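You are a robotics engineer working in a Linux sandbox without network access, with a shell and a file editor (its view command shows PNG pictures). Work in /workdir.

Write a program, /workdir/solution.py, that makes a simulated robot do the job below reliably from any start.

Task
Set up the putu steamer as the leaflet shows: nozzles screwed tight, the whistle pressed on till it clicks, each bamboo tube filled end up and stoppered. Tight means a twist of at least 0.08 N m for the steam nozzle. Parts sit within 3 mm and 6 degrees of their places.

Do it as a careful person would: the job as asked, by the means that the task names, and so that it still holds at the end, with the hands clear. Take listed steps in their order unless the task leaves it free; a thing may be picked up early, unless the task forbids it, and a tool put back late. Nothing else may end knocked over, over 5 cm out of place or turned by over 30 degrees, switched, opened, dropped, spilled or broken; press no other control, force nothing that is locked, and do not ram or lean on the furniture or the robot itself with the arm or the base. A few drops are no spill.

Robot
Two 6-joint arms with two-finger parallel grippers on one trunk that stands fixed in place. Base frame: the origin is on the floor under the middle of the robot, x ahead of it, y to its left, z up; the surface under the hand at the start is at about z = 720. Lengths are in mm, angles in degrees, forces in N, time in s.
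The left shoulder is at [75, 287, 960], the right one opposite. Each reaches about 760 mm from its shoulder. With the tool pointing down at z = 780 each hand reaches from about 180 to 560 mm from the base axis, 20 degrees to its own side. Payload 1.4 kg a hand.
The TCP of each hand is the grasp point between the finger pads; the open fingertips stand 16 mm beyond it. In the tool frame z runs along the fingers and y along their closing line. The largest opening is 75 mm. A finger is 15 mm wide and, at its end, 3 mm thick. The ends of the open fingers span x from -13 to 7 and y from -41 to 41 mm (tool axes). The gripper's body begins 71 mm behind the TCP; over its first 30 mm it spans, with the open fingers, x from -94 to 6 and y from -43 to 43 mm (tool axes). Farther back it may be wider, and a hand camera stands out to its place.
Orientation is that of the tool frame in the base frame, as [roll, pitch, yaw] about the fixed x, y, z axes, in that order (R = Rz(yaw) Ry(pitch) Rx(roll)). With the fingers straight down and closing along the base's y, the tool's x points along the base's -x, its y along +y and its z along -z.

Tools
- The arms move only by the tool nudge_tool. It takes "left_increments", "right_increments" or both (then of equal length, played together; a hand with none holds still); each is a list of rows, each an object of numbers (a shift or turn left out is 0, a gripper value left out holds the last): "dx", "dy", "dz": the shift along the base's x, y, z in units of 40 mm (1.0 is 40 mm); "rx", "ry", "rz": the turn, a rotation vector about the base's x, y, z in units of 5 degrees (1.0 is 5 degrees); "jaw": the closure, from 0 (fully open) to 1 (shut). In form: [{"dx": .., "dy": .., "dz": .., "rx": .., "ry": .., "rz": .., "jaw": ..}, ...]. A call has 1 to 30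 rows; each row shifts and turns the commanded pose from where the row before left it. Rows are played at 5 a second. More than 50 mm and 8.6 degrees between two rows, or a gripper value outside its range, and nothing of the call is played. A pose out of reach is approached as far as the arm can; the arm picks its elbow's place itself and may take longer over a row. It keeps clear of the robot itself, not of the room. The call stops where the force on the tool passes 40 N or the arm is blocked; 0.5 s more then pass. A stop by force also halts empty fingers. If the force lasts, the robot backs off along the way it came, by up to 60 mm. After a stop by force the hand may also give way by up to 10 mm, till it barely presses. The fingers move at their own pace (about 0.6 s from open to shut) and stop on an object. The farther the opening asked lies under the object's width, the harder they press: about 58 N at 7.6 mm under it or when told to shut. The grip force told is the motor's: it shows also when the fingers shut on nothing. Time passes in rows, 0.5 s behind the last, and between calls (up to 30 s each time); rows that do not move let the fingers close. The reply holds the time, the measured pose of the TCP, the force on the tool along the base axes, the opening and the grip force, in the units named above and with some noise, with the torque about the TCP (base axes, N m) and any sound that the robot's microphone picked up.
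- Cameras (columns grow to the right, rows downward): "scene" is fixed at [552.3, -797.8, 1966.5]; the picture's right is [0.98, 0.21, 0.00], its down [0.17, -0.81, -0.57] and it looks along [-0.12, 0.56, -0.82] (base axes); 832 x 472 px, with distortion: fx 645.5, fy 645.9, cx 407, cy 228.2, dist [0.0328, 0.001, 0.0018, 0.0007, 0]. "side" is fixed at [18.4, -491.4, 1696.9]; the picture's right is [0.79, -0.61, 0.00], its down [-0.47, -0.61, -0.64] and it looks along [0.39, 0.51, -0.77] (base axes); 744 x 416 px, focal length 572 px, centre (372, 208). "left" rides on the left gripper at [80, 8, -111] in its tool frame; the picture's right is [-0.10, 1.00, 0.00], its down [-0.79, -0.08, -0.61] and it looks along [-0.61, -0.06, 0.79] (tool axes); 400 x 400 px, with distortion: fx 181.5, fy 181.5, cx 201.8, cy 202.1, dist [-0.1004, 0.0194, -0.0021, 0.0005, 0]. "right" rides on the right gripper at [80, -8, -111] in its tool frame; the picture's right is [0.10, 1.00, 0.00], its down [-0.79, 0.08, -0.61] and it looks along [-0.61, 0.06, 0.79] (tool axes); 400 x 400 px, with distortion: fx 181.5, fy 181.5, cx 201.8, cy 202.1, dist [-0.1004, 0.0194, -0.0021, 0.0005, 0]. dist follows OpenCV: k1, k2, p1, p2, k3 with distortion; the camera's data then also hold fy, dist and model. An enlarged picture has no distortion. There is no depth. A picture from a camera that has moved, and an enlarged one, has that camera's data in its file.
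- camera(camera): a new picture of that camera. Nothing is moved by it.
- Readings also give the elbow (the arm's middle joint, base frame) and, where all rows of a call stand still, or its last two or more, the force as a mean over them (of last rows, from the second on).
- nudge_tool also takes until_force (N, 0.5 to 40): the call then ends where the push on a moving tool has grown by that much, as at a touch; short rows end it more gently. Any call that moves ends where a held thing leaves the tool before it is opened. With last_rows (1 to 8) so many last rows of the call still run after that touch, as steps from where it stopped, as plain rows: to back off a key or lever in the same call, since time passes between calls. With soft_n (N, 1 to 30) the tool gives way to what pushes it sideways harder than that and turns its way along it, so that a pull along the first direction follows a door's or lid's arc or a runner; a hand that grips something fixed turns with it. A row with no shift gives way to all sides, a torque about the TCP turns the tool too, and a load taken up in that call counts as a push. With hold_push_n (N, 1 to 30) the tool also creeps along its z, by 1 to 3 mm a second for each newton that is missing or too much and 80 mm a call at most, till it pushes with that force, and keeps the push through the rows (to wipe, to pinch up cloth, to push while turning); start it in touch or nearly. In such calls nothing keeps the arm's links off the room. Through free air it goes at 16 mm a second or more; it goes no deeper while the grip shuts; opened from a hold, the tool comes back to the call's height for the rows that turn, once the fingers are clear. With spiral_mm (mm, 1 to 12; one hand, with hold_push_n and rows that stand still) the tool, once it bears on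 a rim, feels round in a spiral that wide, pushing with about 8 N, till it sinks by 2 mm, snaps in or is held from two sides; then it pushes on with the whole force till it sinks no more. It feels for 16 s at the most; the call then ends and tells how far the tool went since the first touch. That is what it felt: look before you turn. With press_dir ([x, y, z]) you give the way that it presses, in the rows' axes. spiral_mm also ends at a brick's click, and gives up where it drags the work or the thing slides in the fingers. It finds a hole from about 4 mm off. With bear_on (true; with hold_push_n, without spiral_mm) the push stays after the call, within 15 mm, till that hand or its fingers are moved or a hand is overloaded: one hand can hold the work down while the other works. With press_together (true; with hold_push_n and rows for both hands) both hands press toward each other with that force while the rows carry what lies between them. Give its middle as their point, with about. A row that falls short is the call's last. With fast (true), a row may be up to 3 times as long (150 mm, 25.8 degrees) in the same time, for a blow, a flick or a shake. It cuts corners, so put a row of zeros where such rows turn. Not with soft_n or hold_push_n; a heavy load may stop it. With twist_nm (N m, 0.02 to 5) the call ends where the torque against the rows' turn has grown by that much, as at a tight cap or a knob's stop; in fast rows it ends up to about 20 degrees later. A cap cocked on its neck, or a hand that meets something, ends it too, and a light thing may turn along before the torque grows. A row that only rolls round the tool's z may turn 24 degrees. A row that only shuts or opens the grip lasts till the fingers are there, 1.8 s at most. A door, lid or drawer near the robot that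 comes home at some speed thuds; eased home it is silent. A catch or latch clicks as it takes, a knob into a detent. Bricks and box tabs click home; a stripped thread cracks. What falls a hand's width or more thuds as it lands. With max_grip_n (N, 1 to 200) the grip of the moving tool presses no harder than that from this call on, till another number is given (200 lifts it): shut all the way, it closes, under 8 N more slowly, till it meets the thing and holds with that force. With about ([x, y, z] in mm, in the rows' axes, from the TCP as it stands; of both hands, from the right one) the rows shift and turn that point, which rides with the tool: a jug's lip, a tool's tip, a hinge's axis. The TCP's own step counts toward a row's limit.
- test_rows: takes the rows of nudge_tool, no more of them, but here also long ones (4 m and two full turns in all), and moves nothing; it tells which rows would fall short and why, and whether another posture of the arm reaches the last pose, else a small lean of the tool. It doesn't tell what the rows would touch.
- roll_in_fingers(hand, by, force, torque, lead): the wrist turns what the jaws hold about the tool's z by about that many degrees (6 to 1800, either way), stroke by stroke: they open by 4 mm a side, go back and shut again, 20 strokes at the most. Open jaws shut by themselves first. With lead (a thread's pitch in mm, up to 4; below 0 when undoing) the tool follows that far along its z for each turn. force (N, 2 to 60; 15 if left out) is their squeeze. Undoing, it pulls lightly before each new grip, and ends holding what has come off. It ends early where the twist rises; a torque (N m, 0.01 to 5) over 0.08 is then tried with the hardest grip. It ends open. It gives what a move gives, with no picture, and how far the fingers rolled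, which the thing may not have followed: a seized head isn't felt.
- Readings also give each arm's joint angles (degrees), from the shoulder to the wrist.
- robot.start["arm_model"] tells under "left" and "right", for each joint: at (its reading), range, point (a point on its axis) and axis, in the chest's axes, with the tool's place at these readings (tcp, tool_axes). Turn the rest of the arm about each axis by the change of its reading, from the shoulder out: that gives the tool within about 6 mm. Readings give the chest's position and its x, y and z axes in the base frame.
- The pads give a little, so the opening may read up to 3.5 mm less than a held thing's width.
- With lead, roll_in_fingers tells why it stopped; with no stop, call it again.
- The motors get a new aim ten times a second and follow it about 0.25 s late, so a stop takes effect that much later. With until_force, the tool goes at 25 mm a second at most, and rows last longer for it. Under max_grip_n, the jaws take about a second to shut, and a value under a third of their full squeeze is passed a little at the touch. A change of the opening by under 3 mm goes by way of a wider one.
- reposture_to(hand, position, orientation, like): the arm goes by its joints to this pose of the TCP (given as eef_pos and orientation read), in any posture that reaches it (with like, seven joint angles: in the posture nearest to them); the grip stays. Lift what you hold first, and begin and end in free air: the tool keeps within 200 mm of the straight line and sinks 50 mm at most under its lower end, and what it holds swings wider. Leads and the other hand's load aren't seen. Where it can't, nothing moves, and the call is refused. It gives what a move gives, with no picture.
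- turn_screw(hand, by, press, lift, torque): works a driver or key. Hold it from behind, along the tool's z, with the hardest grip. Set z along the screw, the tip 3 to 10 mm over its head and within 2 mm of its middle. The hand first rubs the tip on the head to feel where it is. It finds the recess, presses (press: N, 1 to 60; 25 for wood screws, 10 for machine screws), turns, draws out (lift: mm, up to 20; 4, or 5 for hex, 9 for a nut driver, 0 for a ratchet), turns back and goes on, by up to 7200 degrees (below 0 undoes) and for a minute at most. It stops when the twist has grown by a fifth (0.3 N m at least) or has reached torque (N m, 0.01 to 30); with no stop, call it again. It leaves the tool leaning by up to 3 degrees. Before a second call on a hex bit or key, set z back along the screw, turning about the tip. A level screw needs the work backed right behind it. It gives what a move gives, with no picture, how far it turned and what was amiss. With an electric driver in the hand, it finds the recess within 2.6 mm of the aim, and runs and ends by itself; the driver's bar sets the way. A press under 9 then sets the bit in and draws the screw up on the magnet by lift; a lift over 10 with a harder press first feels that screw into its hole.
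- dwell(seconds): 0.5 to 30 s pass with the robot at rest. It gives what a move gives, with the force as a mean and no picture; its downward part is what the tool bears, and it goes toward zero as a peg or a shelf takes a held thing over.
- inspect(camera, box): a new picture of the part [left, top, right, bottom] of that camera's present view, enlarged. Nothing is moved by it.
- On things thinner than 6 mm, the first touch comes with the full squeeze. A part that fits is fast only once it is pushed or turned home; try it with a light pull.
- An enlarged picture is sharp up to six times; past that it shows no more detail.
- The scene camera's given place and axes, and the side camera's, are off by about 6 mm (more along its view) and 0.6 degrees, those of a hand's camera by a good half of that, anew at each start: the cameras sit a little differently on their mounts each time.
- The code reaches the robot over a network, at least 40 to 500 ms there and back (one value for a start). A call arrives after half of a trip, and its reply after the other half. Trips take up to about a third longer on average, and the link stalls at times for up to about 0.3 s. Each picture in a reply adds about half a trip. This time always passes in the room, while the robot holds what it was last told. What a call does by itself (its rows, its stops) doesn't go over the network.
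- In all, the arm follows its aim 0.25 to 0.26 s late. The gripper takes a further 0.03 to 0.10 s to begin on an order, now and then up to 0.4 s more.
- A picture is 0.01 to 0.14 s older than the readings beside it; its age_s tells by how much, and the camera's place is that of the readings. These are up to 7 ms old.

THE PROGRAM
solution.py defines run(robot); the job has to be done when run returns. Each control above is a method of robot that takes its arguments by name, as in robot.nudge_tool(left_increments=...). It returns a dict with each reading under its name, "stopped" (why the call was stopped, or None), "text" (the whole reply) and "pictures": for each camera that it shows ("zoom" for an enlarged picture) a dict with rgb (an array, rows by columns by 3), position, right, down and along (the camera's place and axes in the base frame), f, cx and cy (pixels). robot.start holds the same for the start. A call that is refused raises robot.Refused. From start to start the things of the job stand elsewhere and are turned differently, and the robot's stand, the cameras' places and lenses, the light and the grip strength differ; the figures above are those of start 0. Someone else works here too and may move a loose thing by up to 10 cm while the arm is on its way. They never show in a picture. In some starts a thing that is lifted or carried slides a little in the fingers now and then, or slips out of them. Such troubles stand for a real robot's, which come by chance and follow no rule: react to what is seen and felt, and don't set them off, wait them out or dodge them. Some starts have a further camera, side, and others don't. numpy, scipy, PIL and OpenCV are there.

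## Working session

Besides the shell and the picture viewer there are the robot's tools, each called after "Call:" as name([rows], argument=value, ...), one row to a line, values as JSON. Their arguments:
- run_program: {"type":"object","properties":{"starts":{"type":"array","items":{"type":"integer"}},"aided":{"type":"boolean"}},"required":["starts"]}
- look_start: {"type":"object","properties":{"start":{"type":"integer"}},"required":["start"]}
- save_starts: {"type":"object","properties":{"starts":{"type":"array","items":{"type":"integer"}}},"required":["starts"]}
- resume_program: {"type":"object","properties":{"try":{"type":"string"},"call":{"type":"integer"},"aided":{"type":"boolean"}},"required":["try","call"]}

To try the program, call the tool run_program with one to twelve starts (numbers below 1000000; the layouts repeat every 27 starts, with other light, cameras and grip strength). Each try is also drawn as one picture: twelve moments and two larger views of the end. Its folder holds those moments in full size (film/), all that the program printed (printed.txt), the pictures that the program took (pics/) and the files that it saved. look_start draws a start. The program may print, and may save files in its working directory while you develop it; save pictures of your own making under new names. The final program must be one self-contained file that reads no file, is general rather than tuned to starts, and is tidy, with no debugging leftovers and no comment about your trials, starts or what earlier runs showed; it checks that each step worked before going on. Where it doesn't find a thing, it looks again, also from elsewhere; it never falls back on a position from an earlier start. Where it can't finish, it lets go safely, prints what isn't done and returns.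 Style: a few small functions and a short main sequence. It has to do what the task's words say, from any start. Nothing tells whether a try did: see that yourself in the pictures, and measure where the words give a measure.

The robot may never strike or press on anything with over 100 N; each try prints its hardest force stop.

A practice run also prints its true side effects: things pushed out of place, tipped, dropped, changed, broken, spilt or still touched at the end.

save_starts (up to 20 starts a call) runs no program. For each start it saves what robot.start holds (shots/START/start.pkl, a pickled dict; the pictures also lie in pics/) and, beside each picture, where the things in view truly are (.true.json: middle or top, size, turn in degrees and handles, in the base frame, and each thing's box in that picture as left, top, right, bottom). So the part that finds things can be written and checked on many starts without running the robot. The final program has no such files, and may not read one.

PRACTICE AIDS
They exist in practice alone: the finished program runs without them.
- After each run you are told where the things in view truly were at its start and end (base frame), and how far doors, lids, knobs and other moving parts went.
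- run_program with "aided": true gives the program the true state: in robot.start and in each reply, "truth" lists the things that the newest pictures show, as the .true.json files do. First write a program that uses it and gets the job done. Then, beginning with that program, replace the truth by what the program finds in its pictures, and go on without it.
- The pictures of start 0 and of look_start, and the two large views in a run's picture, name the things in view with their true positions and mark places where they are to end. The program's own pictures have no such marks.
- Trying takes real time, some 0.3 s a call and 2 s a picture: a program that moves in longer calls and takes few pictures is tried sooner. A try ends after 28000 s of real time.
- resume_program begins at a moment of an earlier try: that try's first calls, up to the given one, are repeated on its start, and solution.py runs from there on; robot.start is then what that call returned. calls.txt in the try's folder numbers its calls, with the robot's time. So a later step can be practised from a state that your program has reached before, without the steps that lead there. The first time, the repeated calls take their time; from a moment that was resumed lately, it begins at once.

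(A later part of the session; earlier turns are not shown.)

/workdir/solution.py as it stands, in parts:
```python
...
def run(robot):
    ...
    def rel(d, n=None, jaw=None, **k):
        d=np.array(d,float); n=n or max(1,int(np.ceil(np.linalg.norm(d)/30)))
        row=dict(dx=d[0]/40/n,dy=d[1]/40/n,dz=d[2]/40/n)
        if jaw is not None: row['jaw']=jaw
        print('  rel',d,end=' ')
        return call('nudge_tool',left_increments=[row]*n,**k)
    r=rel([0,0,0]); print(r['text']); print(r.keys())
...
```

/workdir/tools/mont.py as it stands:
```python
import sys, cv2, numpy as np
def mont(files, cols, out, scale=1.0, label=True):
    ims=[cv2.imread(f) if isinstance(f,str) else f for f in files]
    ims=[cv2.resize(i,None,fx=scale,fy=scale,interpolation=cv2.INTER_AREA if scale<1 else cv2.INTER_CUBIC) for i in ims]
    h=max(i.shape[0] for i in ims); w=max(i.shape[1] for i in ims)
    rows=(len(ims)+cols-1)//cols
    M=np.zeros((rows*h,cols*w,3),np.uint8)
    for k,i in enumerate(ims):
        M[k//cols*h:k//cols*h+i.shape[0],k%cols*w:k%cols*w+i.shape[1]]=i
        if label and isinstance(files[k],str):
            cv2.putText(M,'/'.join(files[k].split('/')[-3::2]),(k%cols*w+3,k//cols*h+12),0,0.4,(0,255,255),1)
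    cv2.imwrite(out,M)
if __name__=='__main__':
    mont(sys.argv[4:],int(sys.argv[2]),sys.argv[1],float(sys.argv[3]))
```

Call:
run_program(starts=[0], aided=true)

```text
start 0: the program ran to its end; ended at 56 s after 66 calls; force stops 0; side effects: none; picture: runs/003_start0/film.png
truly, at the start (base frame, mm): putu boiler middle [517.0, 102.0, 760.0], turned -87.0 degrees; boiler lid middle [505.0, 453.0, 750.0], turned -91.0 degrees; bamboo tube middle [360.0, -133.0, 752.0], turned 104.0 degrees; wooden stopper middle [447.0, -106.0, 740.0], turned -90.0 degrees; bamboo tube middle [527.0, -184.0, 756.0], turned -90.0 degrees; wooden stopper middle [461.0, -176.0, 740.0], turned 160.0 degrees; bamboo tube middle [527.0, -262.0, 756.0], turned -90.0 degrees; wooden stopper middle [499.0, -315.0, 740.0], turned 89.0 degrees; steam nozzle middle [413.0, 128.0, 733.0], turned 148.0 degrees; steam nozzle middle [355.0, 94.0, 733.0], turned 73.0 degrees; steam nozzle middle [308.0, 294.0, 733.0], turned -99.0 degrees; steam whistle middle [553.0, -311.0, 742.0], turned -53.0 degrees; red bamboo tray middle [493.0, -216.0, 726.0], turned -90.0 degrees
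truly, at the end (base frame, mm): putu boiler middle [517.0, 102.0, 760.0], turned -87.0 degrees; boiler lid middle [505.0, 453.0, 750.0], turned -91.0 degrees; bamboo tube middle [360.0, -133.0, 752.0], turned 104.0 degrees; wooden stopper middle [447.0, -106.0, 740.0], turned -90.0 degrees; bamboo tube middle [527.0, -184.0, 756.0], turned -90.0 degrees; wooden stopper middle [461.0, -176.0, 740.0], turned 160.0 degrees; bamboo tube middle [527.0, -262.0, 756.0], turned -90.0 degrees; wooden stopper middle [499.0, -315.0, 740.0], turned 89.0 degrees; steam nozzle middle [413.0, 128.0, 733.0], turned 148.0 degrees; steam nozzle middle [355.0, 94.0, 733.0], turned 73.0 degrees; steam nozzle middle [308.0, 294.0, 733.0], turned -99.0 degrees; steam whistle middle [553.0, -311.0, 742.0], turned -53.0 degrees; red putu tray middle [505.0, 408.0, 726.0], turned -91.0 degrees; red bamboo tray middle [493.0, -216.0, 726.0], turned -90.0 degrees
ows real 0.17 [] None None None None None None
{'stopped': None, 'text': "left hand would fall short: row 1 (row 1: the arm can't take that pose from this posture; short by 321.0 mm and 0.0 degrees; no clear posture reaches the last pose from here)", 'left hand would fall short': "row 1 (row 1: the arm can't take that pose from this posture; short by 321.0 mm and 0.0 degrees; no clear posture reaches the last pose from here)", 'truth': [{'name': 'putu boiler', 'centre': [517.0, 102.0, 760.0], 'size': [220.0, 130.0, 80.0], 'yaw': -87.0, 'tilt': 0, 'foot_top_z': [720.0, 800.0]}, {'name': 'boiler lid', 'centre': [505.0, 453.0, 750.0], 'size': [226.0, 136.0, 51.0], 'yaw': -91.0, 'tilt': 0, 'foot_top_z': [724.0, 775.0], 'handles': [[535.0, 453.0, 767.0]]}, {'name': 'bamboo tube', 'centre': [360.0, -133.0, 752.0], 'size': [38.0, 37.0, 64.0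], 'yaw': 104.0, 'tilt': 0, 'foot_top_z': [720.0, 784.0]}, {'name': 'wooden stopper', 'centre': [447.0, -106.0, 740.0], 'size': [40.0, 40.0, 32.0], 'yaw': -90.0, 'tilt': 0, 'foot_top_z': [724.0, 756.0]}, {'name': 'bamboo tube', 'centre': [527.0, -184.0, 756.0], 'size': [38.0, 37.0, 64.0], 'yaw': -90.0, 'tilt': 0, 'foot_top_z': [724.0, 788.0]}, {'name': 'wooden stopper', 'centre': [461.0, -176.0, 740.0], 'size': [40.0, 40.0, 32.0], 'yaw': 160.0, 'tilt': 0, 'foot_top_z': [724.0, 756.0]}, {'name': 'bamboo tube', 'centre': [527.0, -262.0, 756.0], 'size': [38.0, 37.0, 64.0], 'yaw': -90.0, 'tilt': 0, 'foot_top_z': [724.0, 788.0]}, {'name': 'wooden stopper', 'centre': [499.0, -315.0, 740.0], 'size': [40.0, 40.0, 32.0], 'yaw': 89.0, 'tilt': 0, 'foot_top_z': [724.0, 756.0]}, {'name': 'steam nozzle', 'centre': [413.0, 128.0, 733.0], 'size': [26.0, 26.0, 26.0], 'yaw': 148.0, 'tilt': 0, 'foot_top_z': [720.0, 746.0]}, {'name': 'steam nozzle', 'centre': [355.0, 94.0, 733.0], 'size': [26.0, 26.0, 26.0], 'yaw': 73.0, 'tilt': 0, 'foot_top_z': [720.0, 746.0]}, {'name': 'steam nozzle', 'centre': [308.0, 294.0, 733.0], 'size': [26.0, 26.0, 26.0], 'yaw': -99.0, 'tilt': 0, 'foot_top_z': [720.0, 746.0]}, {'name': 'steam whistle', 'centre': [553.0, -311.0, 742.0], 'size': [22.0, 22.0, 36.0], 'yaw': -53.0, 'tilt': 0, 'foot_top_z': [724.0, 760.0]}, {'name': 'red putu tray', 'centre': [505.0, 408.0, 726.0], 'size': [340.0, 175.0, 12.0], 'yaw': -91.0, 'tilt': 0, 'foot_top_z': [720.0, 732.0]}, {'name': 'red bamboo tray', 'centre': [493.0, -216.0, 726.0], 'size': [340.0, 175.0, 12.0], 'yaw': -90.0, 'tilt': 0, 'foot_top_z': [720.0, 732.0]}], 'pictures': {}}
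```

```bash
cd /workdir && cut -c1-330 runs/003_start0/printed.txt | sed 's/nudge_tool//' | grep -v -E '^(right_|chest)' | head -130; ls runs/003_start0 runs/003_start0/pics | head -60
```

```text
/workdir/runs/003_start0 2
  rel [0. 0. 0.]  real 0.56 [] 0.8 [252.9, 100.5, 1010.4] [-179.6, -0.2, 179.6] [0.2, 0.3, 0.2] 75.0 None
clock: 0.8
left_eef_pos: [252.9, 100.5, 1010.4]
left_orientation: [-179.6, -0.2, 179.6]
left_contact_force: [0.2, 0.3, 0.2]
left_mean force: [0.01, 0.29, -0.39]
left_wrist_torque: [0.03, 0.01, 0.0]
left_width: 75.0
left_gripper_force: 0.0
left_joint angles: [39.9, 8.4, 0.0, 88.6, 82.8, 89.6, 39.5]
left_elbow: [104.9, 262.0, 1221.1]
left joints allow a turn about the tool's z of: [170.0, -80.0]
dict_keys(['stopped', 'text', 'clock', 'left_eef_pos', 'left_orientation', 'left_contact_force', 'left_mean force', 'left_wrist_torque', 'left_width', 'left_gripper_force', 'left_joint angles', 'left_elbow', 'right_eef_pos', 'right_orientation', 'right_contact_force', 'right_mean force', 'right_wrist_torque', 'right_width', 'rig
  rel [0. 0. 0.]  real 0.49 [] 1.6 [252.9, 100.5, 1010.4] [-179.6, -0.1, 179.6] [-0.1, 0.2, -0.3] 75.0 None
  rel [0. 0. 0.]  real 0.45 [] 2.5 [252.9, 100.5, 1010.4] [-179.6, -0.1, 179.6] [-0.3, 0.2, -0.2] 75.0 None
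  rel [220. 350. -60.]  real 2.06 [] 5.9 [456.0, 426.6, 953.3] [179.9, 0.0, 179.9] [-4.5, -0.5, -0.4] 75.0 None
camera real 1.09 ['left'] None None None None None None
taken dict_keys(['stopped', 'text', 'taken', 'truth', 'pictures'])
  rel [  0.   0. -80.]  real 0.71 [] 7.3 [457.3, 427.3, 874.5] [-180.0, -0.1, 179.8] [0.0, 0.1, 0.3] 75.0 None
camera real 0.56 ['left'] None None None None None None
  rel [  0.   0. -70.]  real 0.79 [] 8.7 [456.0, 427.5, 804.5] [180.0, -0.2, 179.9] [0.5, 0.9, 1.1] 75.0 None
camera real 0.60 ['left'] None None None None None None
inspect real 0.49 ['zoom'] None None None None None None
1.88 times; it has an f, cx and cy of its own {'position': array([375.8, 435.2, 915.5]), 'right': array([ 0.0985,  0.9951, -0.    ]), 'down': array([ 0.7885, -0.078 ,  0.6099]), 'along': array([ 0.6071, -0.0602, -0.7924]), 'f': 340.6, 'cx': 204.0, 'cy': 203.2, 'age_s': 0.029, 'rgb': (400, 400, 3)}
inspect real 0.49 ['zoom'] None None None None None None
0.87 times; it has an f, cx and cy of its own {'position': array([375.8, 435.2, 915.5]), 'right': array([ 0.0985,  0.9951, -0.    ]), 'down': array([ 0.7886, -0.078 ,  0.6099]), 'along': array([ 0.607 , -0.0602, -0.7924]), 'f': 158.2, 'cx': 202.1, 'cy': 199.7, 'age_s': 0.043, 'rgb': (400, 400, 3)}
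  rel [0. 0. 0.]  real 0.66 [] 10.4 [455.7, 426.2, 803.8] [-179.8, -0.2, 179.7] [-0.3, 0.1, 0.5] 26.1 None
inspect real 0.51 ['zoom'] None None None None None None
  rel [0. 0. 0.]  real 0.73 [] 11.7 [455.6, 426.2, 803.7] [-179.8, -0.2, 179.8] [0.0, -0.4, -0.3] 0.0 None
camera real 0.94 ['left'] None None None None None None
inspect real 0.51 ['zoom'] None None None None None None
  rel [1. 0. 0.]  real 0.64 [] 12.8 [456.8, 426.5, 803.1] [-179.9, -0.2, 179.8] [-3.0, -1.3, 0.8] 0.0 None
  rel [1. 0. 0.]  real 0.58 [] 13.7 [458.4, 427.0, 802.7] [-179.9, 0.0, 179.8] [-3.4, -0.4, 0.8] 0.0 None
  rel [1. 0. 0.]  real 0.63 [] 14.5 [460.2, 427.5, 803.8] [-179.9, 0.1, 179.7] [-3.0, -0.7, 0.0] 0.0 None
  rel [1. 0. 0.]  real 0.61 [] 15.3 [461.3, 427.4, 803.4] [-179.9, 0.1, 179.7] [-3.3, -1.3, 1.0] 0.0 None
  rel [1. 0. 0.]  real 0.60 [] 16.2 [462.1, 427.2, 802.9] [-179.9, 0.1, 179.6] [-3.0, -0.5, 1.1] 0.0 None
  rel [1. 0. 0.]  real 0.57 [] 17.0 [463.5, 427.2, 803.3] [-179.9, 0.1, 179.6] [-3.4, -0.8, 0.9] 0.0 None
  rel [-1.  0.  0.]  real 1.09 [] 17.8 [463.6, 427.5, 803.3] [-179.9, 0.1, 179.6] [-1.4, -0.2, -0.4] 0.0 None
  rel [-1.  0.  0.]  real 0.71 [] 18.6 [461.6, 427.4, 802.5] [-179.8, -0.2, 179.7] [0.4, 0.4, 0.1] 0.0 None
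  rel [-1.  0.  0.]  real 0.79 [] 19.5 [459.1, 427.0, 801.4] [-179.8, -0.5, 179.7] [4.3, 1.6, -0.2] 0.0 None
  rel [-1.  0.  0.]  real 0.75 [] 20.3 [458.8, 426.9, 801.2] [-179.7, -0.5, 179.7] [3.8, 1.8, -0.7] 0.0 None
  rel [-1.  0.  0.]  real 0.68 [] 21.1 [456.5, 426.3, 801.6] [-179.7, -0.6, 179.7] [2.6, 0.8, -0.6] 0.0 None
  rel [-1.  0.  0.]  real 0.54 [] 22.0 [456.0, 426.7, 802.0] [-179.7, -0.5, 179.8] [3.5, 1.1, -0.1] 0.0 None
  rel [-1.  0.  0.]  real 0.65 [] 22.8 [454.4, 426.6, 802.2] [-179.7, -0.6, 179.8] [2.8, 0.8, -0.5] 0.0 None
  rel [-1.  0.  0.]  real 1.04 [] 23.6 [454.1, 426.3, 802.0] [-179.7, -0.5, 179.8] [3.0, 0.8, -0.2] 0.0 None
  rel [-1.  0.  0.]  real 0.51 [] 24.4 [452.7, 426.5, 801.8] [-179.7, -0.5, 179.9] [3.4, 0.0, 0.1] 0.0 None
  rel [-1.  0.  0.]  real 0.49 [] 25.3 [451.7, 426.1, 801.2] [-179.7, -0.6, 179.9] [3.8, 1.0, -0.7] 0.0 None
  rel [0. 1. 0.]  real 0.47 [] 26.1 [452.2, 426.8, 801.6] [-179.8, -0.4, 179.9] [1.3, 0.4, 0.8] 0.0 None
  rel [0. 1. 0.]  real 0.46 [] 26.9 [451.7, 428.1, 801.5] [-179.8, -0.4, -180.0] [-1.0, 0.8, -1.2] 0.0 None
  rel [0. 1. 0.]  real 0.44 [] 27.8 [451.7, 428.2, 801.6] [-179.8, -0.4, -180.0] [-0.2, -0.2, 0.1] 0.0 None
  rel [0. 1. 0.]  real 0.52 [] 28.6 [453.1, 430.2, 803.1] [-179.9, -0.2, -180.0] [0.5, 0.0, -0.5] 0.0 None
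  rel [0. 1. 0.]  real 0.82 [] 29.4 [452.9, 430.5, 802.9] [-179.9, -0.2, -180.0] [-0.7, -0.3, -1.3] 0.0 None
  rel [0. 1. 0.]  real 0.44 [] 30.2 [454.2, 432.3, 803.6] [-179.9, 0.0, 180.0] [-2.5, -1.3, 0.2] 0.0 None
  rel [ 0. -1.  0.]  real 0.45 [] 31.1 [454.2, 432.0, 803.6] [-179.9, 0.1, 179.9] [0.2, 0.5, 0.5] 0.0 None
  rel [ 0. -1.  0.]  real 0.39 [] 31.9 [454.6, 431.3, 803.7] [-179.9, 0.0, 179.8] [0.2, -0.6, -0.2] 0.0 None
  rel [ 0. -1.  0.]  real 0.41 [] 32.7 [454.3, 430.2, 803.2] [-179.9, 0.0, 179.7] [0.3, 0.8, 0.6] 0.0 None
  rel [ 0. -1.  0.]  real 0.44 [] 33.5 [453.4, 429.7, 802.7] [-179.8, -0.2, 179.7] [1.1, 1.4, 0.7] 0.0 None
  rel [ 0. -1.  0.]  real 0.45 [] 34.4 [451.7, 428.3, 801.6] [-179.8, -0.5, 179.6] [2.4, 0.7, 0.5] 0.0 None
  rel [ 0. -1.  0.]  real 0.94 [] 35.2 [451.9, 427.7, 801.1] [-179.8, -0.5, 179.5] [2.5, 1.5, -0.9] 0.0 None
  rel [ 0. -1.  0.]  real 0.52 [] 36.0 [451.6, 426.8, 801.2] [-179.7, -0.5, 179.5] [1.9, 0.8, -0.7] 0.0 None
  rel [ 0. -1.  0.]  real 0.46 [] 36.8 [451.7, 425.3, 801.7] [-179.8, -0.5, 179.5] [2.8, 2.0, -0.3] 0.0 None
  rel [ 0. -1.  0.]  real 0.46 [] 37.7 [451.8, 424.0, 801.2] [-179.7, -0.5, 179.5] [2.7, 1.9, -1.1] 0.0 None
  rel [ 0. -1.  0.]  real 0.55 [] 38.5 [451.6, 423.5, 800.8] [-179.7, -0.6, 179.5] [2.5, 0.3, 0.1] 0.0 None
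  rel [0. 0. 1.]  real 0.55 [] 39.3 [451.7, 422.7, 801.8] [-179.7, -0.5, 179.5] [2.9, 1.9, -0.2] 0.0 None
  rel [0. 0. 1.]  real 0.46 [] 40.1 [452.9, 423.3, 803.0] [-179.8, -0.3, 179.5] [-0.1, 0.9, -0.9] 0.0 None
  rel [0. 0. 1.]  real 0.90 [] 41.0 [453.1, 423.5, 803.7] [-179.8, -0.2, 179.6] [2.3, 0.9, 0.0] 0.0 None
  rel [0. 0. 1.]  real 0.51 [] 41.8 [452.7, 423.9, 805.0] [-179.8, -0.2, 179.6] [0.9, 0.1, -1.3] 0.0 None
  rel [0. 0. 1.]  real 0.47 [] 42.6 [452.4, 423.2, 805.8] [-179.8, -0.3, 179.6] [0.7, 0.5, -1.1] 0.0 None
  rel [0. 0. 1.]  real 0.46 [] 43.4 [452.4, 423.4, 806.8] [-179.8, -0.3, 179.6] [0.5, -1.2, -0.9] 0.0 None
  rel [ 0.  0. -1.]  real 0.45 [] 44.3 [452.5, 423.3, 806.4] [-179.8, -0.3, 179.6] [-0.2, 0.0, -0.2] 0.0 None
  rel [ 0.  0. -1.]  real 0.48 [] 45.1 [452.3, 423.5, 806.1] [-179.8, -0.3, 179.6] [1.4, 0.5, 1.0] 0.0 None
  rel [ 0.  0. -1.]  real 0.45 [] 45.9 [451.5, 422.8, 805.2] [-179.8, -0.4, 179.6] [1.8, 0.1, -0.3] 0.0 None
  rel [ 0.  0. -1.]  real 1.17 [] 46.8 [451.6, 422.3, 805.1] [-179.8, -0.4, 179.6] [0.0, 0.2, -0.3] 0.0 None
  rel [ 0.  0. -1.]  real 0.49 [] 47.6 [452.3, 423.2, 804.6] [-179.8, -0.3, 179.6] [-3.1, -0.1, -0.3] 0.0 None
  rel [ 0.  0. -1.]  real 0.57 [] 48.4 [452.0, 423.3, 803.7] [-179.8, -0.3, 179.6] [-2.5, -0.7, 0.4] 0.0 None
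  rel [ 0.  0. -1.]  real 0.60 [] 49.3 [451.9, 423.3, 801.8] [-179.8, -0.3, 179.6] [-2.3, -0.7, 1.1] 0.0 None
  rel [ 0.  0. -1.]  real 0.49 [] 50.1 [452.4, 423.5, 801.6] [-179.9, -0.1, 179.6] [0.0, 0.6, 1.1] 0.0 None
  rel [ 0.  0. -1.]  real 0.49 [] 51.0 [452.6, 423.0, 801.5] [-179.9, -0.1, 179.6] [0.4, -0.5, 0.8] 0.0 None
  rel [ 0.  0. -1.]  real 0.84 [] 51.8 [452.4, 423.5, 801.1] [-179.9, -0.1, 179.6] [-0.1, 0.6, 1.5] 0.0 None
dwell real 2.19 [] 55.4 [452.4, 423.4, 800.7] [-179.8, -0.2, 179.6] [-0.5, 0.7, 0.6] 0.0 None
clock: 55.4
left_eef_pos: [452.4, 423.4, 800.7]
left_orientation: [-179.8, -0.2, 179.6]
left_contact_force: [-0.5, 0.7, 0.6]
left_mean force: [-0.38, 0.0, 0.77]
left_wrist_torque: [0.04, 0.05, -0.02]
left_width: 0.0
left_gripper_force: 43.4
left_joint angles: [-15.8, 49.0, 0.0, 76.1, 55.0, 89.9, -16.2]
left_elbow: [271.0, 360.1, 1132.9]
test_rows real 0.17 [] None None None None None None
{'stopped': None, 'text': "left hand would fall short: row 1 (row 1: the arm can't take that pose from this posture; short by 321.0 mm and 0.0 degrees; no clear posture reaches the last pose from here)", 'left hand would fall short': "row 1 (row 1: the arm can't take that pose from this posture; short by 321.0 mm and 0.0 degrees
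runs/003_start0:
calls.txt
film
film.png
log.pkl
pics
printed.txt
solution.py

runs/003_start0/pics:
000_left.json
000_left.png
000_right.json
000_right.png
000_scene.json
000_scene.png
000_side.json
000_side.png
006_left.json
006_left.png
008_left.json
008_left.png
010_left.json
010_left.png
011_zoom.json
011_zoom.png
012_zoom.json
012_zoom.png
014_zoom.json
014_zoom.png
017_left.json
017_left.png
018_zoom.json
018_zoom.png
```

```bash
cd /workdir && python3 -c "
import pickle
L=pickle.load(open('runs/003_start0/log.pkl','rb'))
print(L[3][1]['left_increments'][0], len(L[3][1]['left_increments'])); print(L[3][2]['text']); print(L[5][2]['text']); print(list(L[3][2].keys()))
"; python3 tools/mont.py v/a.png 3 1.5 runs/003_start0/pics/00[68]_left.png runs/003_start0/pics/010_left.png runs/003_start0/pics/01[148]_zoom.png
```

```text
{'dx': np.float64(0.39285714285714285), 'dy': np.float64(0.625), 'dz': np.float64(-0.10714285714285714)} 14
clock: 5.9
left_eef_pos: [456.0, 426.6, 953.3]
left_orientation: [179.9, 0.0, 179.9]
left_contact_force: [-4.5, -0.5, -0.4]
left_wrist_torque: [-0.01, 0.01, 0.01]
left_width: 75.0
left_gripper_force: 0.1
left_joint angles: [-16.0, 46.3, 0.0, 45.8, 87.9, 90.1, -16.1]
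left_elbow: [262.9, 358.0, 1141.9]
left hand out of reach, approached as far as the arm can: row 14 (row 14: joint 4 at its end (1 is at the shoulder); short by 29.0 mm and 0.0 degrees)
right_eef_pos: [256.6, -469.0, 1017.2]
right_orientation: [-179.5, 0.0, 179.8]
right_contact_force: [-0.3, 0.3, -0.7]
right_wrist_torque: [0.02, 0.0, 0.02]
right_width: 75.0
right_gripper_force: 0.1
right_joint angles: [-34.8, 5.1, 0.0, 90.8, 83.9, 90.5, -34.6]
right_elbow: [95.8, -325.1, 1223.1]
left joints allow a turn about the tool's z of: [100.0, -140.0]
chest position: [-0.1, 0.1, 960.1]
chest axes: [[1.0, 0.0, 0.0], [0.0, 1.0, 0.0], [0.0, 0.0, 1.0]]
clock: 7.3
left_eef_pos: [457.3, 427.3, 874.5]
left_orientation: [-180.0, -0.1, 179.8]
left_contact_force: [0.0, 0.1, 0.3]
left_wrist_torque: [0.01, 0.05, -0.01]
left_width: 75.0
left_gripper_force: 0.1
left_joint angles: [-16.0, 45.8, 0.0, 64.7, 69.6, 90.0, -16.2]
left_elbow: [261.1, 358.0, 1144.1]
right_eef_pos: [256.6, -469.0, 1017.2]
right_orientation: [-179.5, 0.0, 179.8]
right_contact_force: [-1.0, 0.6, -0.6]
right_wrist_torque: [-0.02, 0.0, 0.02]
right_width: 75.0
right_gripper_force: 0.0
right_joint angles: [-34.8, 5.1, 0.0, 90.8, 83.9, 90.5, -34.6]
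right_elbow: [95.8, -325.1, 1223.1]
left joints allow a turn about the tool's z of: [100.0, -140.0]
chest position: [-0.1, 0.1, 960.1]
chest axes: [[1.0, 0.0, 0.0], [0.0, 1.0, 0.0], [0.0, 0.0, 1.0]]
['stopped', 'text', 'clock', 'left_eef_pos', 'left_orientation', 'left_contact_force', 'left_wrist_torque', 'left_width', 'left_gripper_force', 'left_joint angles', 'left_elbow', 'left hand out of reach, approached as far as the arm can', 'right_eef_pos', 'right_orientation', 'right_contact_force', 'right_wrist_torque', 'right_width', 'right_gripper_force', 'right_joint angles', 'right_elbow', "left joints allow a turn about the tool's z of", 'chest position', 'chest axes', 'truth', 'pictures']
```

View /workdir/v/a.png

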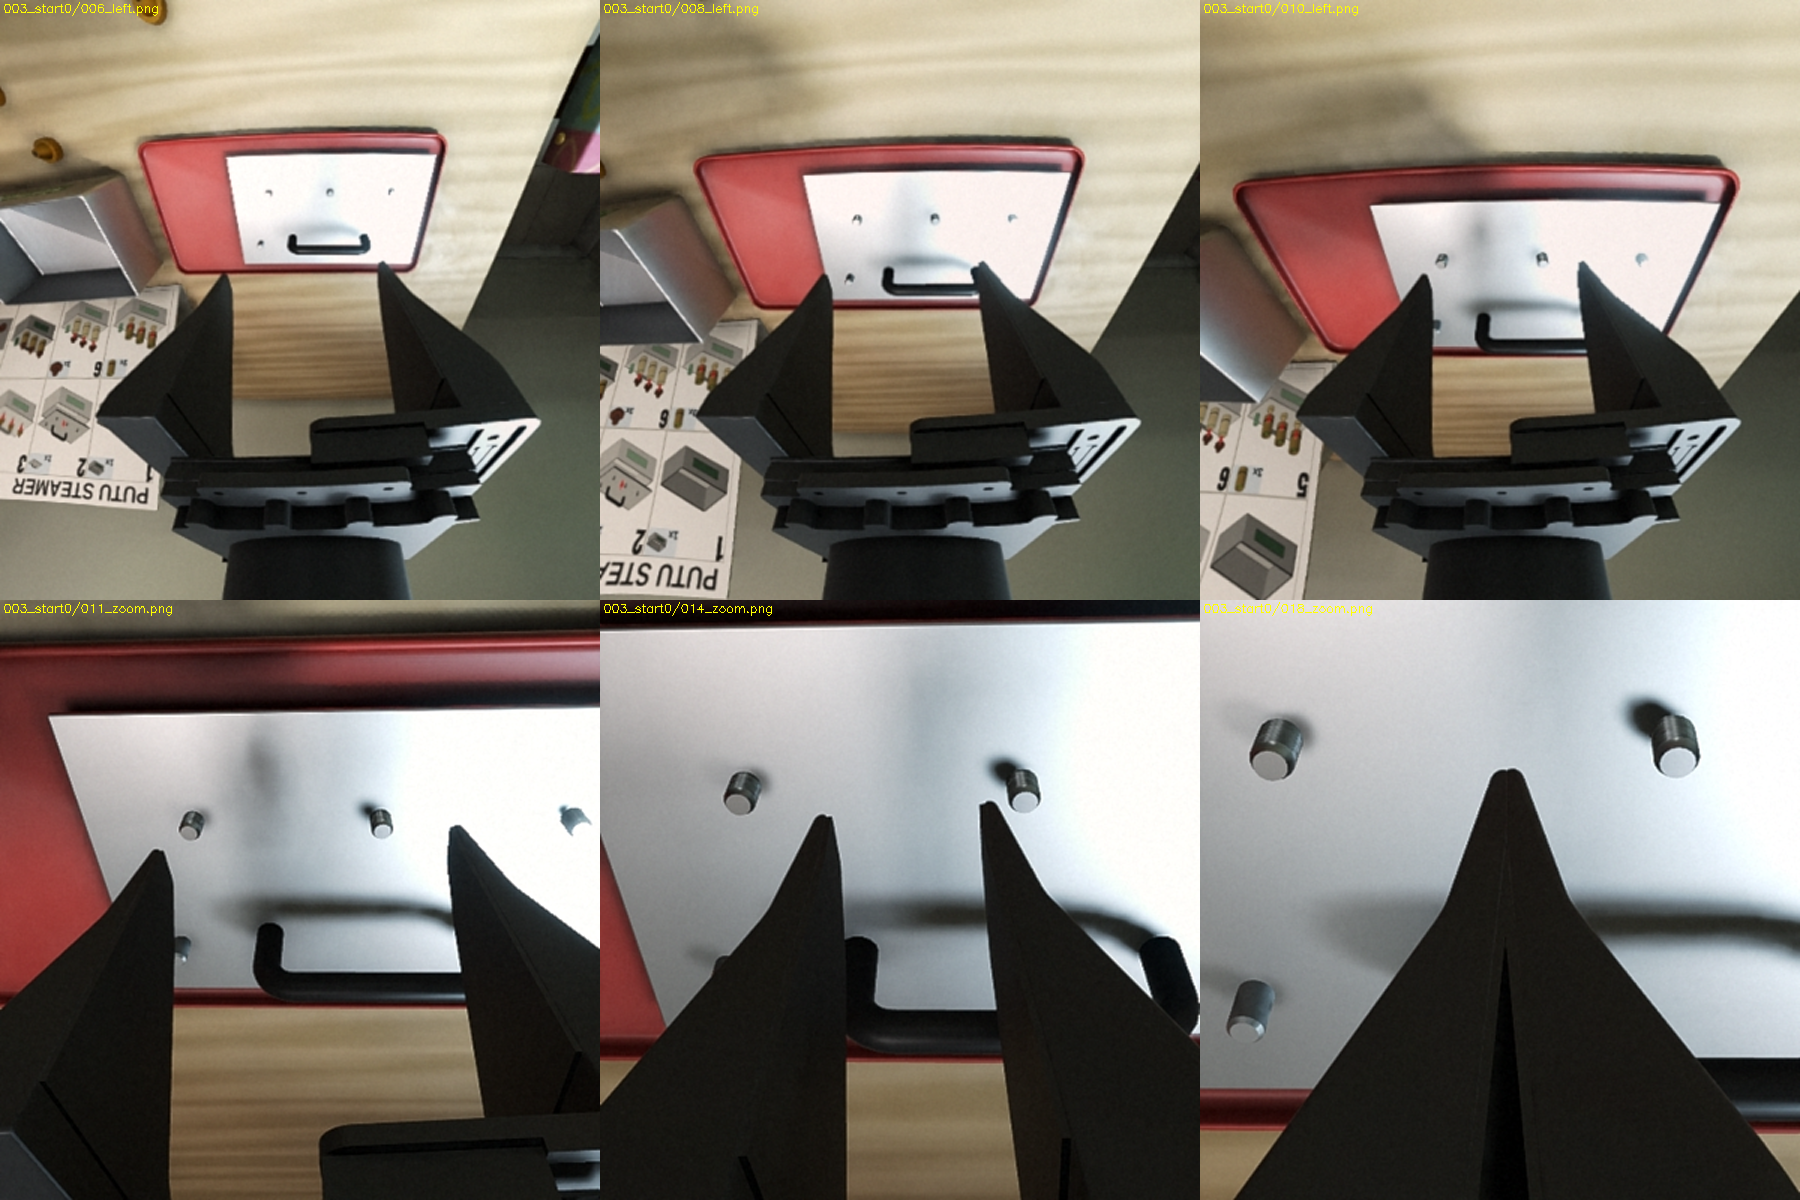

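```bash
cd /workdir && cat > tools/kin0.py <<'EOF'
import pickle, numpy as np
from scipy.spatial.transform import Rotation as Rot
np.set_printoptions(precision=3,suppress=True,linewidth=170)
def fk(m,q):
    R=np.eye(3); t=np.zeros(3); P=[];A=[]
    for a,p,at,qq in zip(m['axis'],m['point'],m['at'],q):
        a=np.array(a);p=np.array(p)
        P.append(R@p+t);A.append(R@a)
        r=Rot.from_rotvec(a*np.radians(qq-at)).as_matrix()
        t=R@(p-r@p)+t; R=R@r
    return R@m['tcp']+t, R@np.array(m['tool_axes']).T, np.array(P),np.array(A)
for s in (0,5):
  d=pickle.load(open(f'shots/{s}/start.pkl','rb'))
  for h in('left','right'):
    m=d['arm_model'][h]
    p,R,P,A=fk(m,[0,0,0,90,90,90,0]); print(s,h,p,R.ravel()); 
    if s==0 or h=='left': print(np.hstack([P,A]))
for s in range(4):
  d=pickle.load(open(f'shots/{s}/start.pkl','rb'))
  for h in('left','right'):
    c=d['pictures'][h]; R=Rot.from_euler('xyz',d[h+'_orientation'],degrees=True).as_matrix()
    print(h,R.T@(c['position']-d[h+'_eef_pos']),R.T@c['right'],R.T@c['down'],R.T@c['along'])
EOF
python3 tools/kin0.py
```

```text
0 left [280.966 299.97   83.634] [-1.  0. -0.  0.  1. -0.  0. -0. -1.]
[[ 60.    300.    -40.9     0.      0.     -1.   ]
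 [ 79.948 299.984   0.      0.      1.      0.   ]
 [ 79.948 299.984   0.      0.      0.      0.   ]
 [ 79.991 299.978 263.972   0.      1.     -0.   ]
 [325.021 299.991 323.944   0.      1.     -0.   ]
 [364.57  299.972 249.933   1.     -0.     -0.   ]
 [325.049 300.001 214.643   0.      0.      1.   ]]
0 right [ 280.952 -299.987   83.688] [-1. -0. -0. -0.  1. -0.  0. -0. -1.]
[[  60.    -300.     -40.9      0.       0.       1.   ]
 [  79.973 -299.984    0.      -0.       1.       0.   ]
 [  79.973 -299.984    0.       0.       0.       0.   ]
 [  79.96  -299.986  264.028   -0.       1.       0.   ]
 [ 325.037 -299.974  324.02    -0.       1.      -0.   ]
 [ 364.471 -300.057  250.034   -1.      -0.       0.   ]
 [ 324.972 -299.993  214.719   -0.      -0.      -1.   ]]
5 left [280.997 299.967  83.74 ] [-1. -0.  0. -0.  1. -0. -0. -0. -1.]
[[ 60.    300.    -40.9     0.      0.     -1.   ]
 [ 80.012 299.996   0.     -0.      1.      0.   ]
 [ 80.012 299.996   0.      0.      0.      0.   ]
 [ 79.981 299.963 264.     -0.      1.      0.   ]
 [325.035 299.999 324.049  -0.      1.      0.   ]
 [364.474 300.063 250.049   1.     -0.      0.   ]
 [324.979 300.045 214.748  -0.      0.      1.   ]]
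5 right [ 281.033 -299.973   83.755] [-1.  0.  0.  0.  1. -0. -0. -0. -1.]
left [  80.054    7.569 -110.816] [-0.096  0.995 -0.001] [-0.787 -0.076 -0.612] [-0.609 -0.058  0.791]
right [  80.474   -8.65  -111.029] [ 0.098  0.995 -0.001] [-0.787  0.077 -0.612] [-0.609  0.06   0.791]
left [  80.63     7.552 -110.709] [-0.097  0.995 -0.001] [-0.787 -0.077 -0.612] [-0.609 -0.058  0.791]
right [  80.836   -7.637 -110.883] [ 0.098  0.995 -0.001] [-0.787  0.077 -0.613] [-0.609  0.061  0.79 ]
left [  80.252    8.255 -110.24 ] [-0.097  0.995  0.001] [-0.787 -0.076 -0.612] [-0.609 -0.06   0.791]
right [  79.144   -7.445 -110.217] [0.097 0.995 0.001] [-0.788  0.078 -0.611] [-0.608  0.058  0.791]
left [  80.63     7.939 -110.743] [-0.097  0.995  0.   ] [-0.787 -0.077 -0.612] [-0.609 -0.059  0.791]
right [  80.46    -8.124 -110.762] [0.098 0.995 0.   ] [-0.788  0.078 -0.611] [-0.608  0.06   0.792]
```

```bash
mkdir -p /workdir/dev && cd /workdir && cat > dev/base0.py <<'EOF'
import numpy as np, cv2, pickle, time
from scipy.spatial.transform import Rotation as Rot
np.set_printoptions(precision=2,suppress=True,linewidth=170)
SIDE={'left':1,'right':-1}
LOW=np.array([-140,-88,18,-88,-88,-118.]); HIGH=np.array([140,118,175,88,88,118.])
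DOWN=np.diag([-1.,1,-1])
def rot(ax,deg): return Rot.from_euler(ax,deg,degrees=True).as_matrix()
def pose(p=(0,0,0),R=np.eye(3)):
    T=np.eye(4);T[:3,:3]=R;T[:3,3]=p;return T
inv=np.linalg.inv
def apply(T,P): return np.asarray(P)@T[:3,:3].T+T[:3,3]
def tool(p,heading,lean): return pose(p,rot('ZY',[heading,-lean])@DOWN)
def fk(h,q):
    a,q1,q3,q4,b,c=q
    s=np.radians([q1,q1+q3-13.76,q1+q3+q4])
    L=np.array([264,252.24,74])
    R=rot('ZY',[a,q1+q3+q4-180])@rot('XZ',[b,c])@DOWN
    W=np.array([60,300*SIDE[h],960])+rot('z',a)@[20+L@np.sin(s),0,L@np.cos(s)]
    return pose(W+R@[44,0,166.3],R)
def ik(h,T,margin=0):
    W=apply(T,[-44,0,-166.3])-[60,300*SIDE[h],960]
    a=np.degrees(np.arctan2(W[1],W[0]))
    ph,b,c=Rot.from_matrix(rot('z',-a)@T[:3,:3]@DOWN).as_euler('YXZ',degrees=True)
    r=np.hypot(W[0],W[1])-20+74*np.sin(np.radians(ph)); z=W[2]+74*np.cos(np.radians(ph))
    k=(r*r+z*z-264**2-252.24**2)/(2*264*252.24)
    if abs(k)>1: return None
    e=np.arccos(k); q1=np.degrees(np.arctan2(r,z)-np.arctan2(252.24*np.sin(e),264+252.24*k)); q3=np.degrees(e)+13.76
    q=np.array([a,q1,q3,ph+180-q1-q3,b,c])
    return q if (q>LOW+margin).all() and (q<HIGH-margin).all() else None
def read_pose(r,h): return pose(r[h+'_eef_pos'],rot('xyz',r[h+'_orientation']))
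def rows_of(poses,jaw=None):
    out=[]
    for A,B in zip(poses,poses[1:]):
        v=np.r_[(B[:3,3]-A[:3,3])/40,Rot.from_matrix(B[:3,:3]@A[:3,:3].T).as_rotvec(degrees=True)/5]
        row=dict(zip(('dx','dy','dz','rx','ry','rz'),map(float,v)))
        if jaw is not None: row['jaw']=jaw
        out.append(row)
    return out
def gap(A,B): return np.linalg.norm(A[:3,3]-B[:3,3]), np.degrees(Rot.from_matrix(B[:3,:3]@A[:3,:3].T).magnitude())
class Bot:
    def __init__(s,robot): s.robot=robot; s.r=dict(robot.start); s.log=[('start',{},robot.start,dict(s.r),'')]; s.tag=''; s.f=open('log.txt','w')
    def say(s,*a): print(*a,file=s.f,flush=True)
    def call(s,name,**k):
        r=getattr(s.robot,name)(**k)
        s.r.update({a:b for a,b in r.items() if a!='pictures'})
        s.log.append((name,k,r,{a:b for a,b in s.r.items() if a not in('pictures','truth','text')},s.tag))
        for kk in r:
            if 'reach' in kk: s.say('!!',kk,r[kk])
        if r.get('stopped'): s.say('!! stopped',r['stopped'])
        return r
    def T(s,h): return read_pose(s.r,h)
    def play(s,h,rows,**k):
        for i in range(0,len(rows),30):
            r=s.call('nudge_tool',**{h+'_increments':rows[i:i+30]},**k)
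            if r['stopped']: break
        return r
    def joint_to(s,h,T,jaw=None):
        q0=ik(h,s.T(h),-5); q1=ik(h,T)
        if q1 is None: s.say('no ik',T[:3,3]); return False
        d,a=gap(s.T(h),T); n=int(max(d/25,a/5,np.abs(q1-q0).max()/6))+1
        s.play(h,rows_of([s.T(h)]+[fk(h,q0+(q1-q0)*(i+1)/n) for i in range(n)],jaw)+[{}]); return True
    def line_to(s,h,T,jaw=None,step=20,**k):
        A=s.T(h); d,a=gap(A,T); n=int(max(d/step,a/5))+1
        row=rows_of([A,T])[0]; row={a:b/n for a,b in row.items()}
        if jaw is not None: row['jaw']=jaw
        return s.play(h,[row]*n,**k)
    def zoom(s,cam,P,size):
        c=s.robot.start['pictures'][cam]; C=pose(c['position'],np.array([c['right'],c['down'],c['along']]).T)
        if cam in SIDE: C=s.T(cam)@inv(read_pose(s.robot.start,cam))@C
        p=apply(inv(C),P); u=p[:2]/p[2]; k=c.get('dist',[0,0]); r2=u@u; u=u*(1+k[0]*r2+k[1]*r2*r2)*c['f']+[c['cx'],c['cy']]
        w=size/p[2]*c['f']/2; H,W=c['rgb'].shape[:2]
        box=[int(max(0,u[0]-w)),int(max(0,u[1]-w)),int(min(W,u[0]+w)),int(min(H,u[1]+w))]
        try: return s.call('inspect',camera=cam,box=box)
        except s.robot.Refused as e: s.say('refused',e)
    def save(s): pickle.dump(s.log,open('log.pkl','wb'))
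def truth(r,name): return [t for t in r['truth'] if t['name'].endswith(name)]
def radial(h,p): return np.degrees(np.arctan2(p[1]-300*SIDE[h],p[0]-60))
EOF
cat > solution.py <<'EOF'
import sys; sys.path.insert(0,'/workdir/dev')
from base0 import *
def run(robot):
    b=Bot(robot); h='left'
    lid=np.array(truth(robot.start,'lid')[0]['centre'])
    try:
        for hh in SIDE:
            b.tag='fingers'
            b.call('inspect',camera=hh,box=[110,110,290,290])
        b.tag='lid'
        for dx,dy,z,hd,ln in [(0,0,830,0,10),(0,0,830,0,20),(20,0,830,0,35),(40,0,840,0,45),(40,0,840,30,40),(20,0,840,60,20),(20,0,840,30,40),(40,0,840,0,45),(40,0,840,-30,40),(0,0,840,-60,20),(-20,0,840,-90,0),(-20,0,840,-90,-30),(0,0,830,0,20),(0,0,900,0,20),(0,0,830,0,20),(0,30,830,0,20),(0,0,830,0,20),(0,-30,830,0,20),(0,0,830,0,20),(30,0,830,0,20),(0,0,830,0,20),(-100,0,830,0,10),(-150,-50,900,0,0),(-20,0,840,90,0)]:
            p=np.array([lid[0]+dx,lid[1]+dy,z])
            if b.joint_to(h,tool(p,radial(h,p)+hd,ln)):
                b.call('inspect',camera=h,box=[20,0,380,360])
        # gripper shape, seen by the other hand
        b.tag='shape'
        b.joint_to('left',tool([380,200,920],0,20))
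        b.joint_to('right',tool([380,-200,960],75,45))
        for hd,ln,jaw in [(0,10,0),(-45,10,0),(-90,0,0),(-90,0,0.65),(-135,0,0.65)]:
            if b.joint_to('left',tool([350,100,880],hd,ln),jaw=jaw):
                for c in ('right','scene','side'):
                    if c in robot.start['pictures']: b.zoom(c,apply(b.T('left'),[-10,0,-90]),300)
    finally: b.save()
EOF
python3 - <<'EOF'
import sys; sys.path.insert(0,'/workdir/dev')
from base0 import *
d=pickle.load(open('/workdir/shots/3/start.pkl','rb'))
for h in SIDE:
    T=read_pose(d,h); q=ik(h,T); print(q,d[h+'_joint angles'],gap(fk(h,q),T))
EOF
```

```text
[-27.29   9.44  90.28  80.14  -0.27  27.09] [27.3, 9.4, 0.0, 90.3, 80.1, 89.7, 27.1] (np.float64(1.1718571004216928e-13), np.float64(1.2186463690564484e-14))
[-32.94  24.95  79.77  74.88  -0.45  32.54] [-32.9, 24.9, 0.0, 79.8, 74.8, 90.5, -32.5] (np.float64(1.1368683772161603e-13), np.float64(2.4937805201302422e-14))
```

Call:
run_program(starts=[0,1,8], aided=true)

```text
start 0: the program ran to its end; ended at 80 s after 72 calls; force stops 0; side effects: none; picture: runs/004_start0/film.png
truly, at the start (base frame, mm): putu boiler middle [517.0, 102.0, 760.0], turned -87.0 degrees; boiler lid middle [505.0, 453.0, 750.0], turned -91.0 degrees; bamboo tube middle [360.0, -133.0, 752.0], turned 104.0 degrees; wooden stopper middle [447.0, -106.0, 740.0], turned -90.0 degrees; bamboo tube middle [527.0, -184.0, 756.0], turned -90.0 degrees; wooden stopper middle [461.0, -176.0, 740.0], turned 160.0 degrees; bamboo tube middle [527.0, -262.0, 756.0], turned -90.0 degrees; wooden stopper middle [499.0, -315.0, 740.0], turned 89.0 degrees; steam nozzle middle [413.0, 128.0, 733.0], turned 148.0 degrees; steam nozzle middle [355.0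, 94.0, 733.0], turned 73.0 degrees; steam nozzle middle [308.0, 294.0, 733.0], turned -99.0 degrees; steam whistle middle [553.0, -311.0, 742.0], turned -53.0 degrees; red bamboo tray middle [493.0, -216.0, 726.0], turned -90.0 degrees
truly, at the end (base frame, mm): putu boiler middle [517.0, 102.0, 760.0], turned -87.0 degrees; boiler lid middle [505.0, 453.0, 750.0], turned -91.0 degrees; bamboo tube middle [360.0, -133.0, 752.0], turned 104.0 degrees; wooden stopper middle [447.0, -106.0, 740.0], turned -90.0 degrees; bamboo tube middle [527.0, -184.0, 756.0], turned -90.0 degrees; wooden stopper middle [461.0, -176.0, 740.0], turned 160.0 degrees; bamboo tube middle [527.0, -262.0, 756.0], turned -90.0 degrees; wooden stopper middle [499.0, -315.0, 740.0], turned 89.0 degrees; steam nozzle middle [413.0, 128.0, 733.0], turned 148.0 degrees; steam nozzle middle [355.0, 94.0, 733.0], turned 73.0 degrees; steam nozzle middle [308.0, 294.0, 733.0], turned -99.0 degrees; steam whistle middle [553.0, -311.0, 742.0], turned -53.0 degrees; red bamboo tray middle [493.0, -216.0, 726.0], turned -90.0 degrees; red putu tray middle [505.0, 408.0, 726.0], turned -91.0 degrees; steamer leaflet middle [721.0, 26.0, 853.0], turned -86.0 degrees

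start 1: the program ran to its end; ended at 100 s after 72 calls; force stops 0; side effects: none; picture: runs/004_start1/film.png
truly, at the start (base frame, mm): putu boiler middle [521.0, -2.0, 760.0], turned -88.0 degrees; boiler lid middle [508.0, 357.0, 750.0], turned -88.0 degrees; bamboo tube middle [520.0, -212.0, 756.0], turned -88.0 degrees; wooden stopper middle [440.0, -214.0, 740.0], turned -88.0 degrees; bamboo tube middle [523.0, -289.0, 756.0], turned -88.0 degrees; wooden stopper middle [443.0, -292.0, 740.0], turned -88.0 degrees; bamboo tube middle [525.0, -367.0, 756.0], turned -88.0 degrees; wooden stopper middle [552.0, -447.0, 740.0], turned 2.0 degrees; steam nozzle middle [552.0, 175.0, 737.0], turned 5.0 degrees; steam nozzle middle [318.0, 206.0, 733.0], turned -49.0 degrees; steam nozzle middle [410.0, -25.0, 733.0], turned 105.0 degrees; steam whistle middle [457.0, -443.0, 742.0], turned -71.0 degrees; red bamboo tray middle [490.0, -323.0, 726.0], turned -88.0 degrees; red putu tray middle [510.0, 312.0, 726.0], turned -88.0 degrees
truly, at the end (base frame, mm): putu boiler middle [521.0, -2.0, 760.0], turned -88.0 degrees; boiler lid middle [508.0, 357.0, 750.0], turned -88.0 degrees; bamboo tube middle [520.0, -212.0, 756.0], turned -88.0 degrees; wooden stopper middle [440.0, -214.0, 740.0], turned -88.0 degrees; bamboo tube middle [523.0, -289.0, 756.0], turned -88.0 degrees; wooden stopper middle [443.0, -292.0, 740.0], turned -88.0 degrees; bamboo tube middle [525.0, -367.0, 756.0], turned -88.0 degrees; wooden stopper middle [552.0, -447.0, 740.0], turned 2.0 degrees; steam nozzle middle [552.0, 175.0, 737.0], turned 5.0 degrees; steam nozzle middle [318.0, 206.0, 733.0], turned -49.0 degrees; steam nozzle middle [410.0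, -25.0, 733.0], turned 105.0 degrees; steam whistle middle [457.0, -443.0, 742.0], turned -71.0 degrees; red bamboo tray middle [490.0, -323.0, 726.0], turned -88.0 degrees; red putu tray middle [510.0, 312.0, 726.0], turned -88.0 degrees; steamer leaflet middle [763.0, 23.0, 853.0], turned -94.0 degrees

start 8: the program ran to its end; ended at 80 s after 72 calls; force stops 0; side effects: none; picture: runs/004_start8/film.png
truly, at the start (base frame, mm): putu boiler middle [527.0, -7.0, 760.0], turned -83.0 degrees; boiler lid middle [493.0, 349.0, 750.0], turned -90.0 degrees; bamboo tube middle [550.0, -189.0, 756.0], turned 26.0 degrees; wooden stopper middle [447.0, -186.0, 740.0], turned -23.0 degrees; bamboo tube middle [522.0, -294.0, 756.0], turned 32.0 degrees; wooden stopper middle [455.0, -272.0, 740.0], turned 24.0 degrees; bamboo tube middle [451.0, -429.0, 756.0], turned -54.0 degrees; wooden stopper middle [447.0, -362.0, 740.0], turned -90.0 degrees; steam nozzle middle [702.0, 324.0, 733.0], turned 164.0 degrees; steam nozzle middle [362.0, 235.0, 733.0], turned -9.0 degrees; steam nozzle middle [411.0, -74.0, 733.0], turned 159.0 degrees; steam whistle middle [362.0, -474.0, 738.0], turned -8.0 degrees; red bamboo tray middle [493.0, -316.0, 726.0], turned -90.0 degrees; red putu tray middle [493.0, 304.0, 726.0], turned -90.0 degrees
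truly, at the end (base frame, mm): putu boiler middle [527.0, -7.0, 760.0], turned -83.0 degrees; boiler lid middle [493.0, 349.0, 750.0], turned -90.0 degrees; bamboo tube middle [550.0, -189.0, 756.0], turned 26.0 degrees; wooden stopper middle [447.0, -186.0, 740.0], turned -23.0 degrees; bamboo tube middle [522.0, -294.0, 756.0], turned 32.0 degrees; wooden stopper middle [455.0, -272.0, 740.0], turned 24.0 degrees; bamboo tube middle [451.0, -429.0, 756.0], turned -54.0 degrees; wooden stopper middle [447.0, -362.0, 740.0], turned -90.0 degrees; steam nozzle middle [702.0, 324.0, 733.0], turned 164.0 degrees; steam nozzle middle [362.0, 235.0, 733.0], turned -9.0 degrees; steam nozzle middle [411.0, -74.0, 733.0], turned 159.0 degrees; steam whistle middle [362.0, -474.0, 738.0], turned -8.0 degrees; red bamboo tray middle [493.0, -316.0, 726.0], turned -90.0 degrees; red putu tray middle [493.0, 304.0, 726.0], turned -90.0 degrees; steamer leaflet middle [758.0, -56.0, 853.0], turned -80.0 degrees
```

```bash
cd /workdir; cat runs/004_start*/log.txt; python3 -c "
import pickle
L=pickle.load(open('runs/004_start0/log.pkl','rb'))
print([t for l in L for t in l[2]['truth'] if 'leaf' in t['name']][0])
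"; python3 tools/mont.py v/a.png 5 0.95 $(ls runs/004_start0/pics/*zoom.png | tail -15 | awk 'NR%3==1') $(ls runs/004_start0/pics/*zoom.png | sed -n '1p;5p;6p;7p;14p')
```

```text
{'name': 'steamer leaflet', 'centre': [721.0, 26.0, 853.0], 'size': [420.0, 193.0, 265.0], 'yaw': -86.0, 'tilt': 0, 'foot_top_z': [720.0, 985.0]}
```

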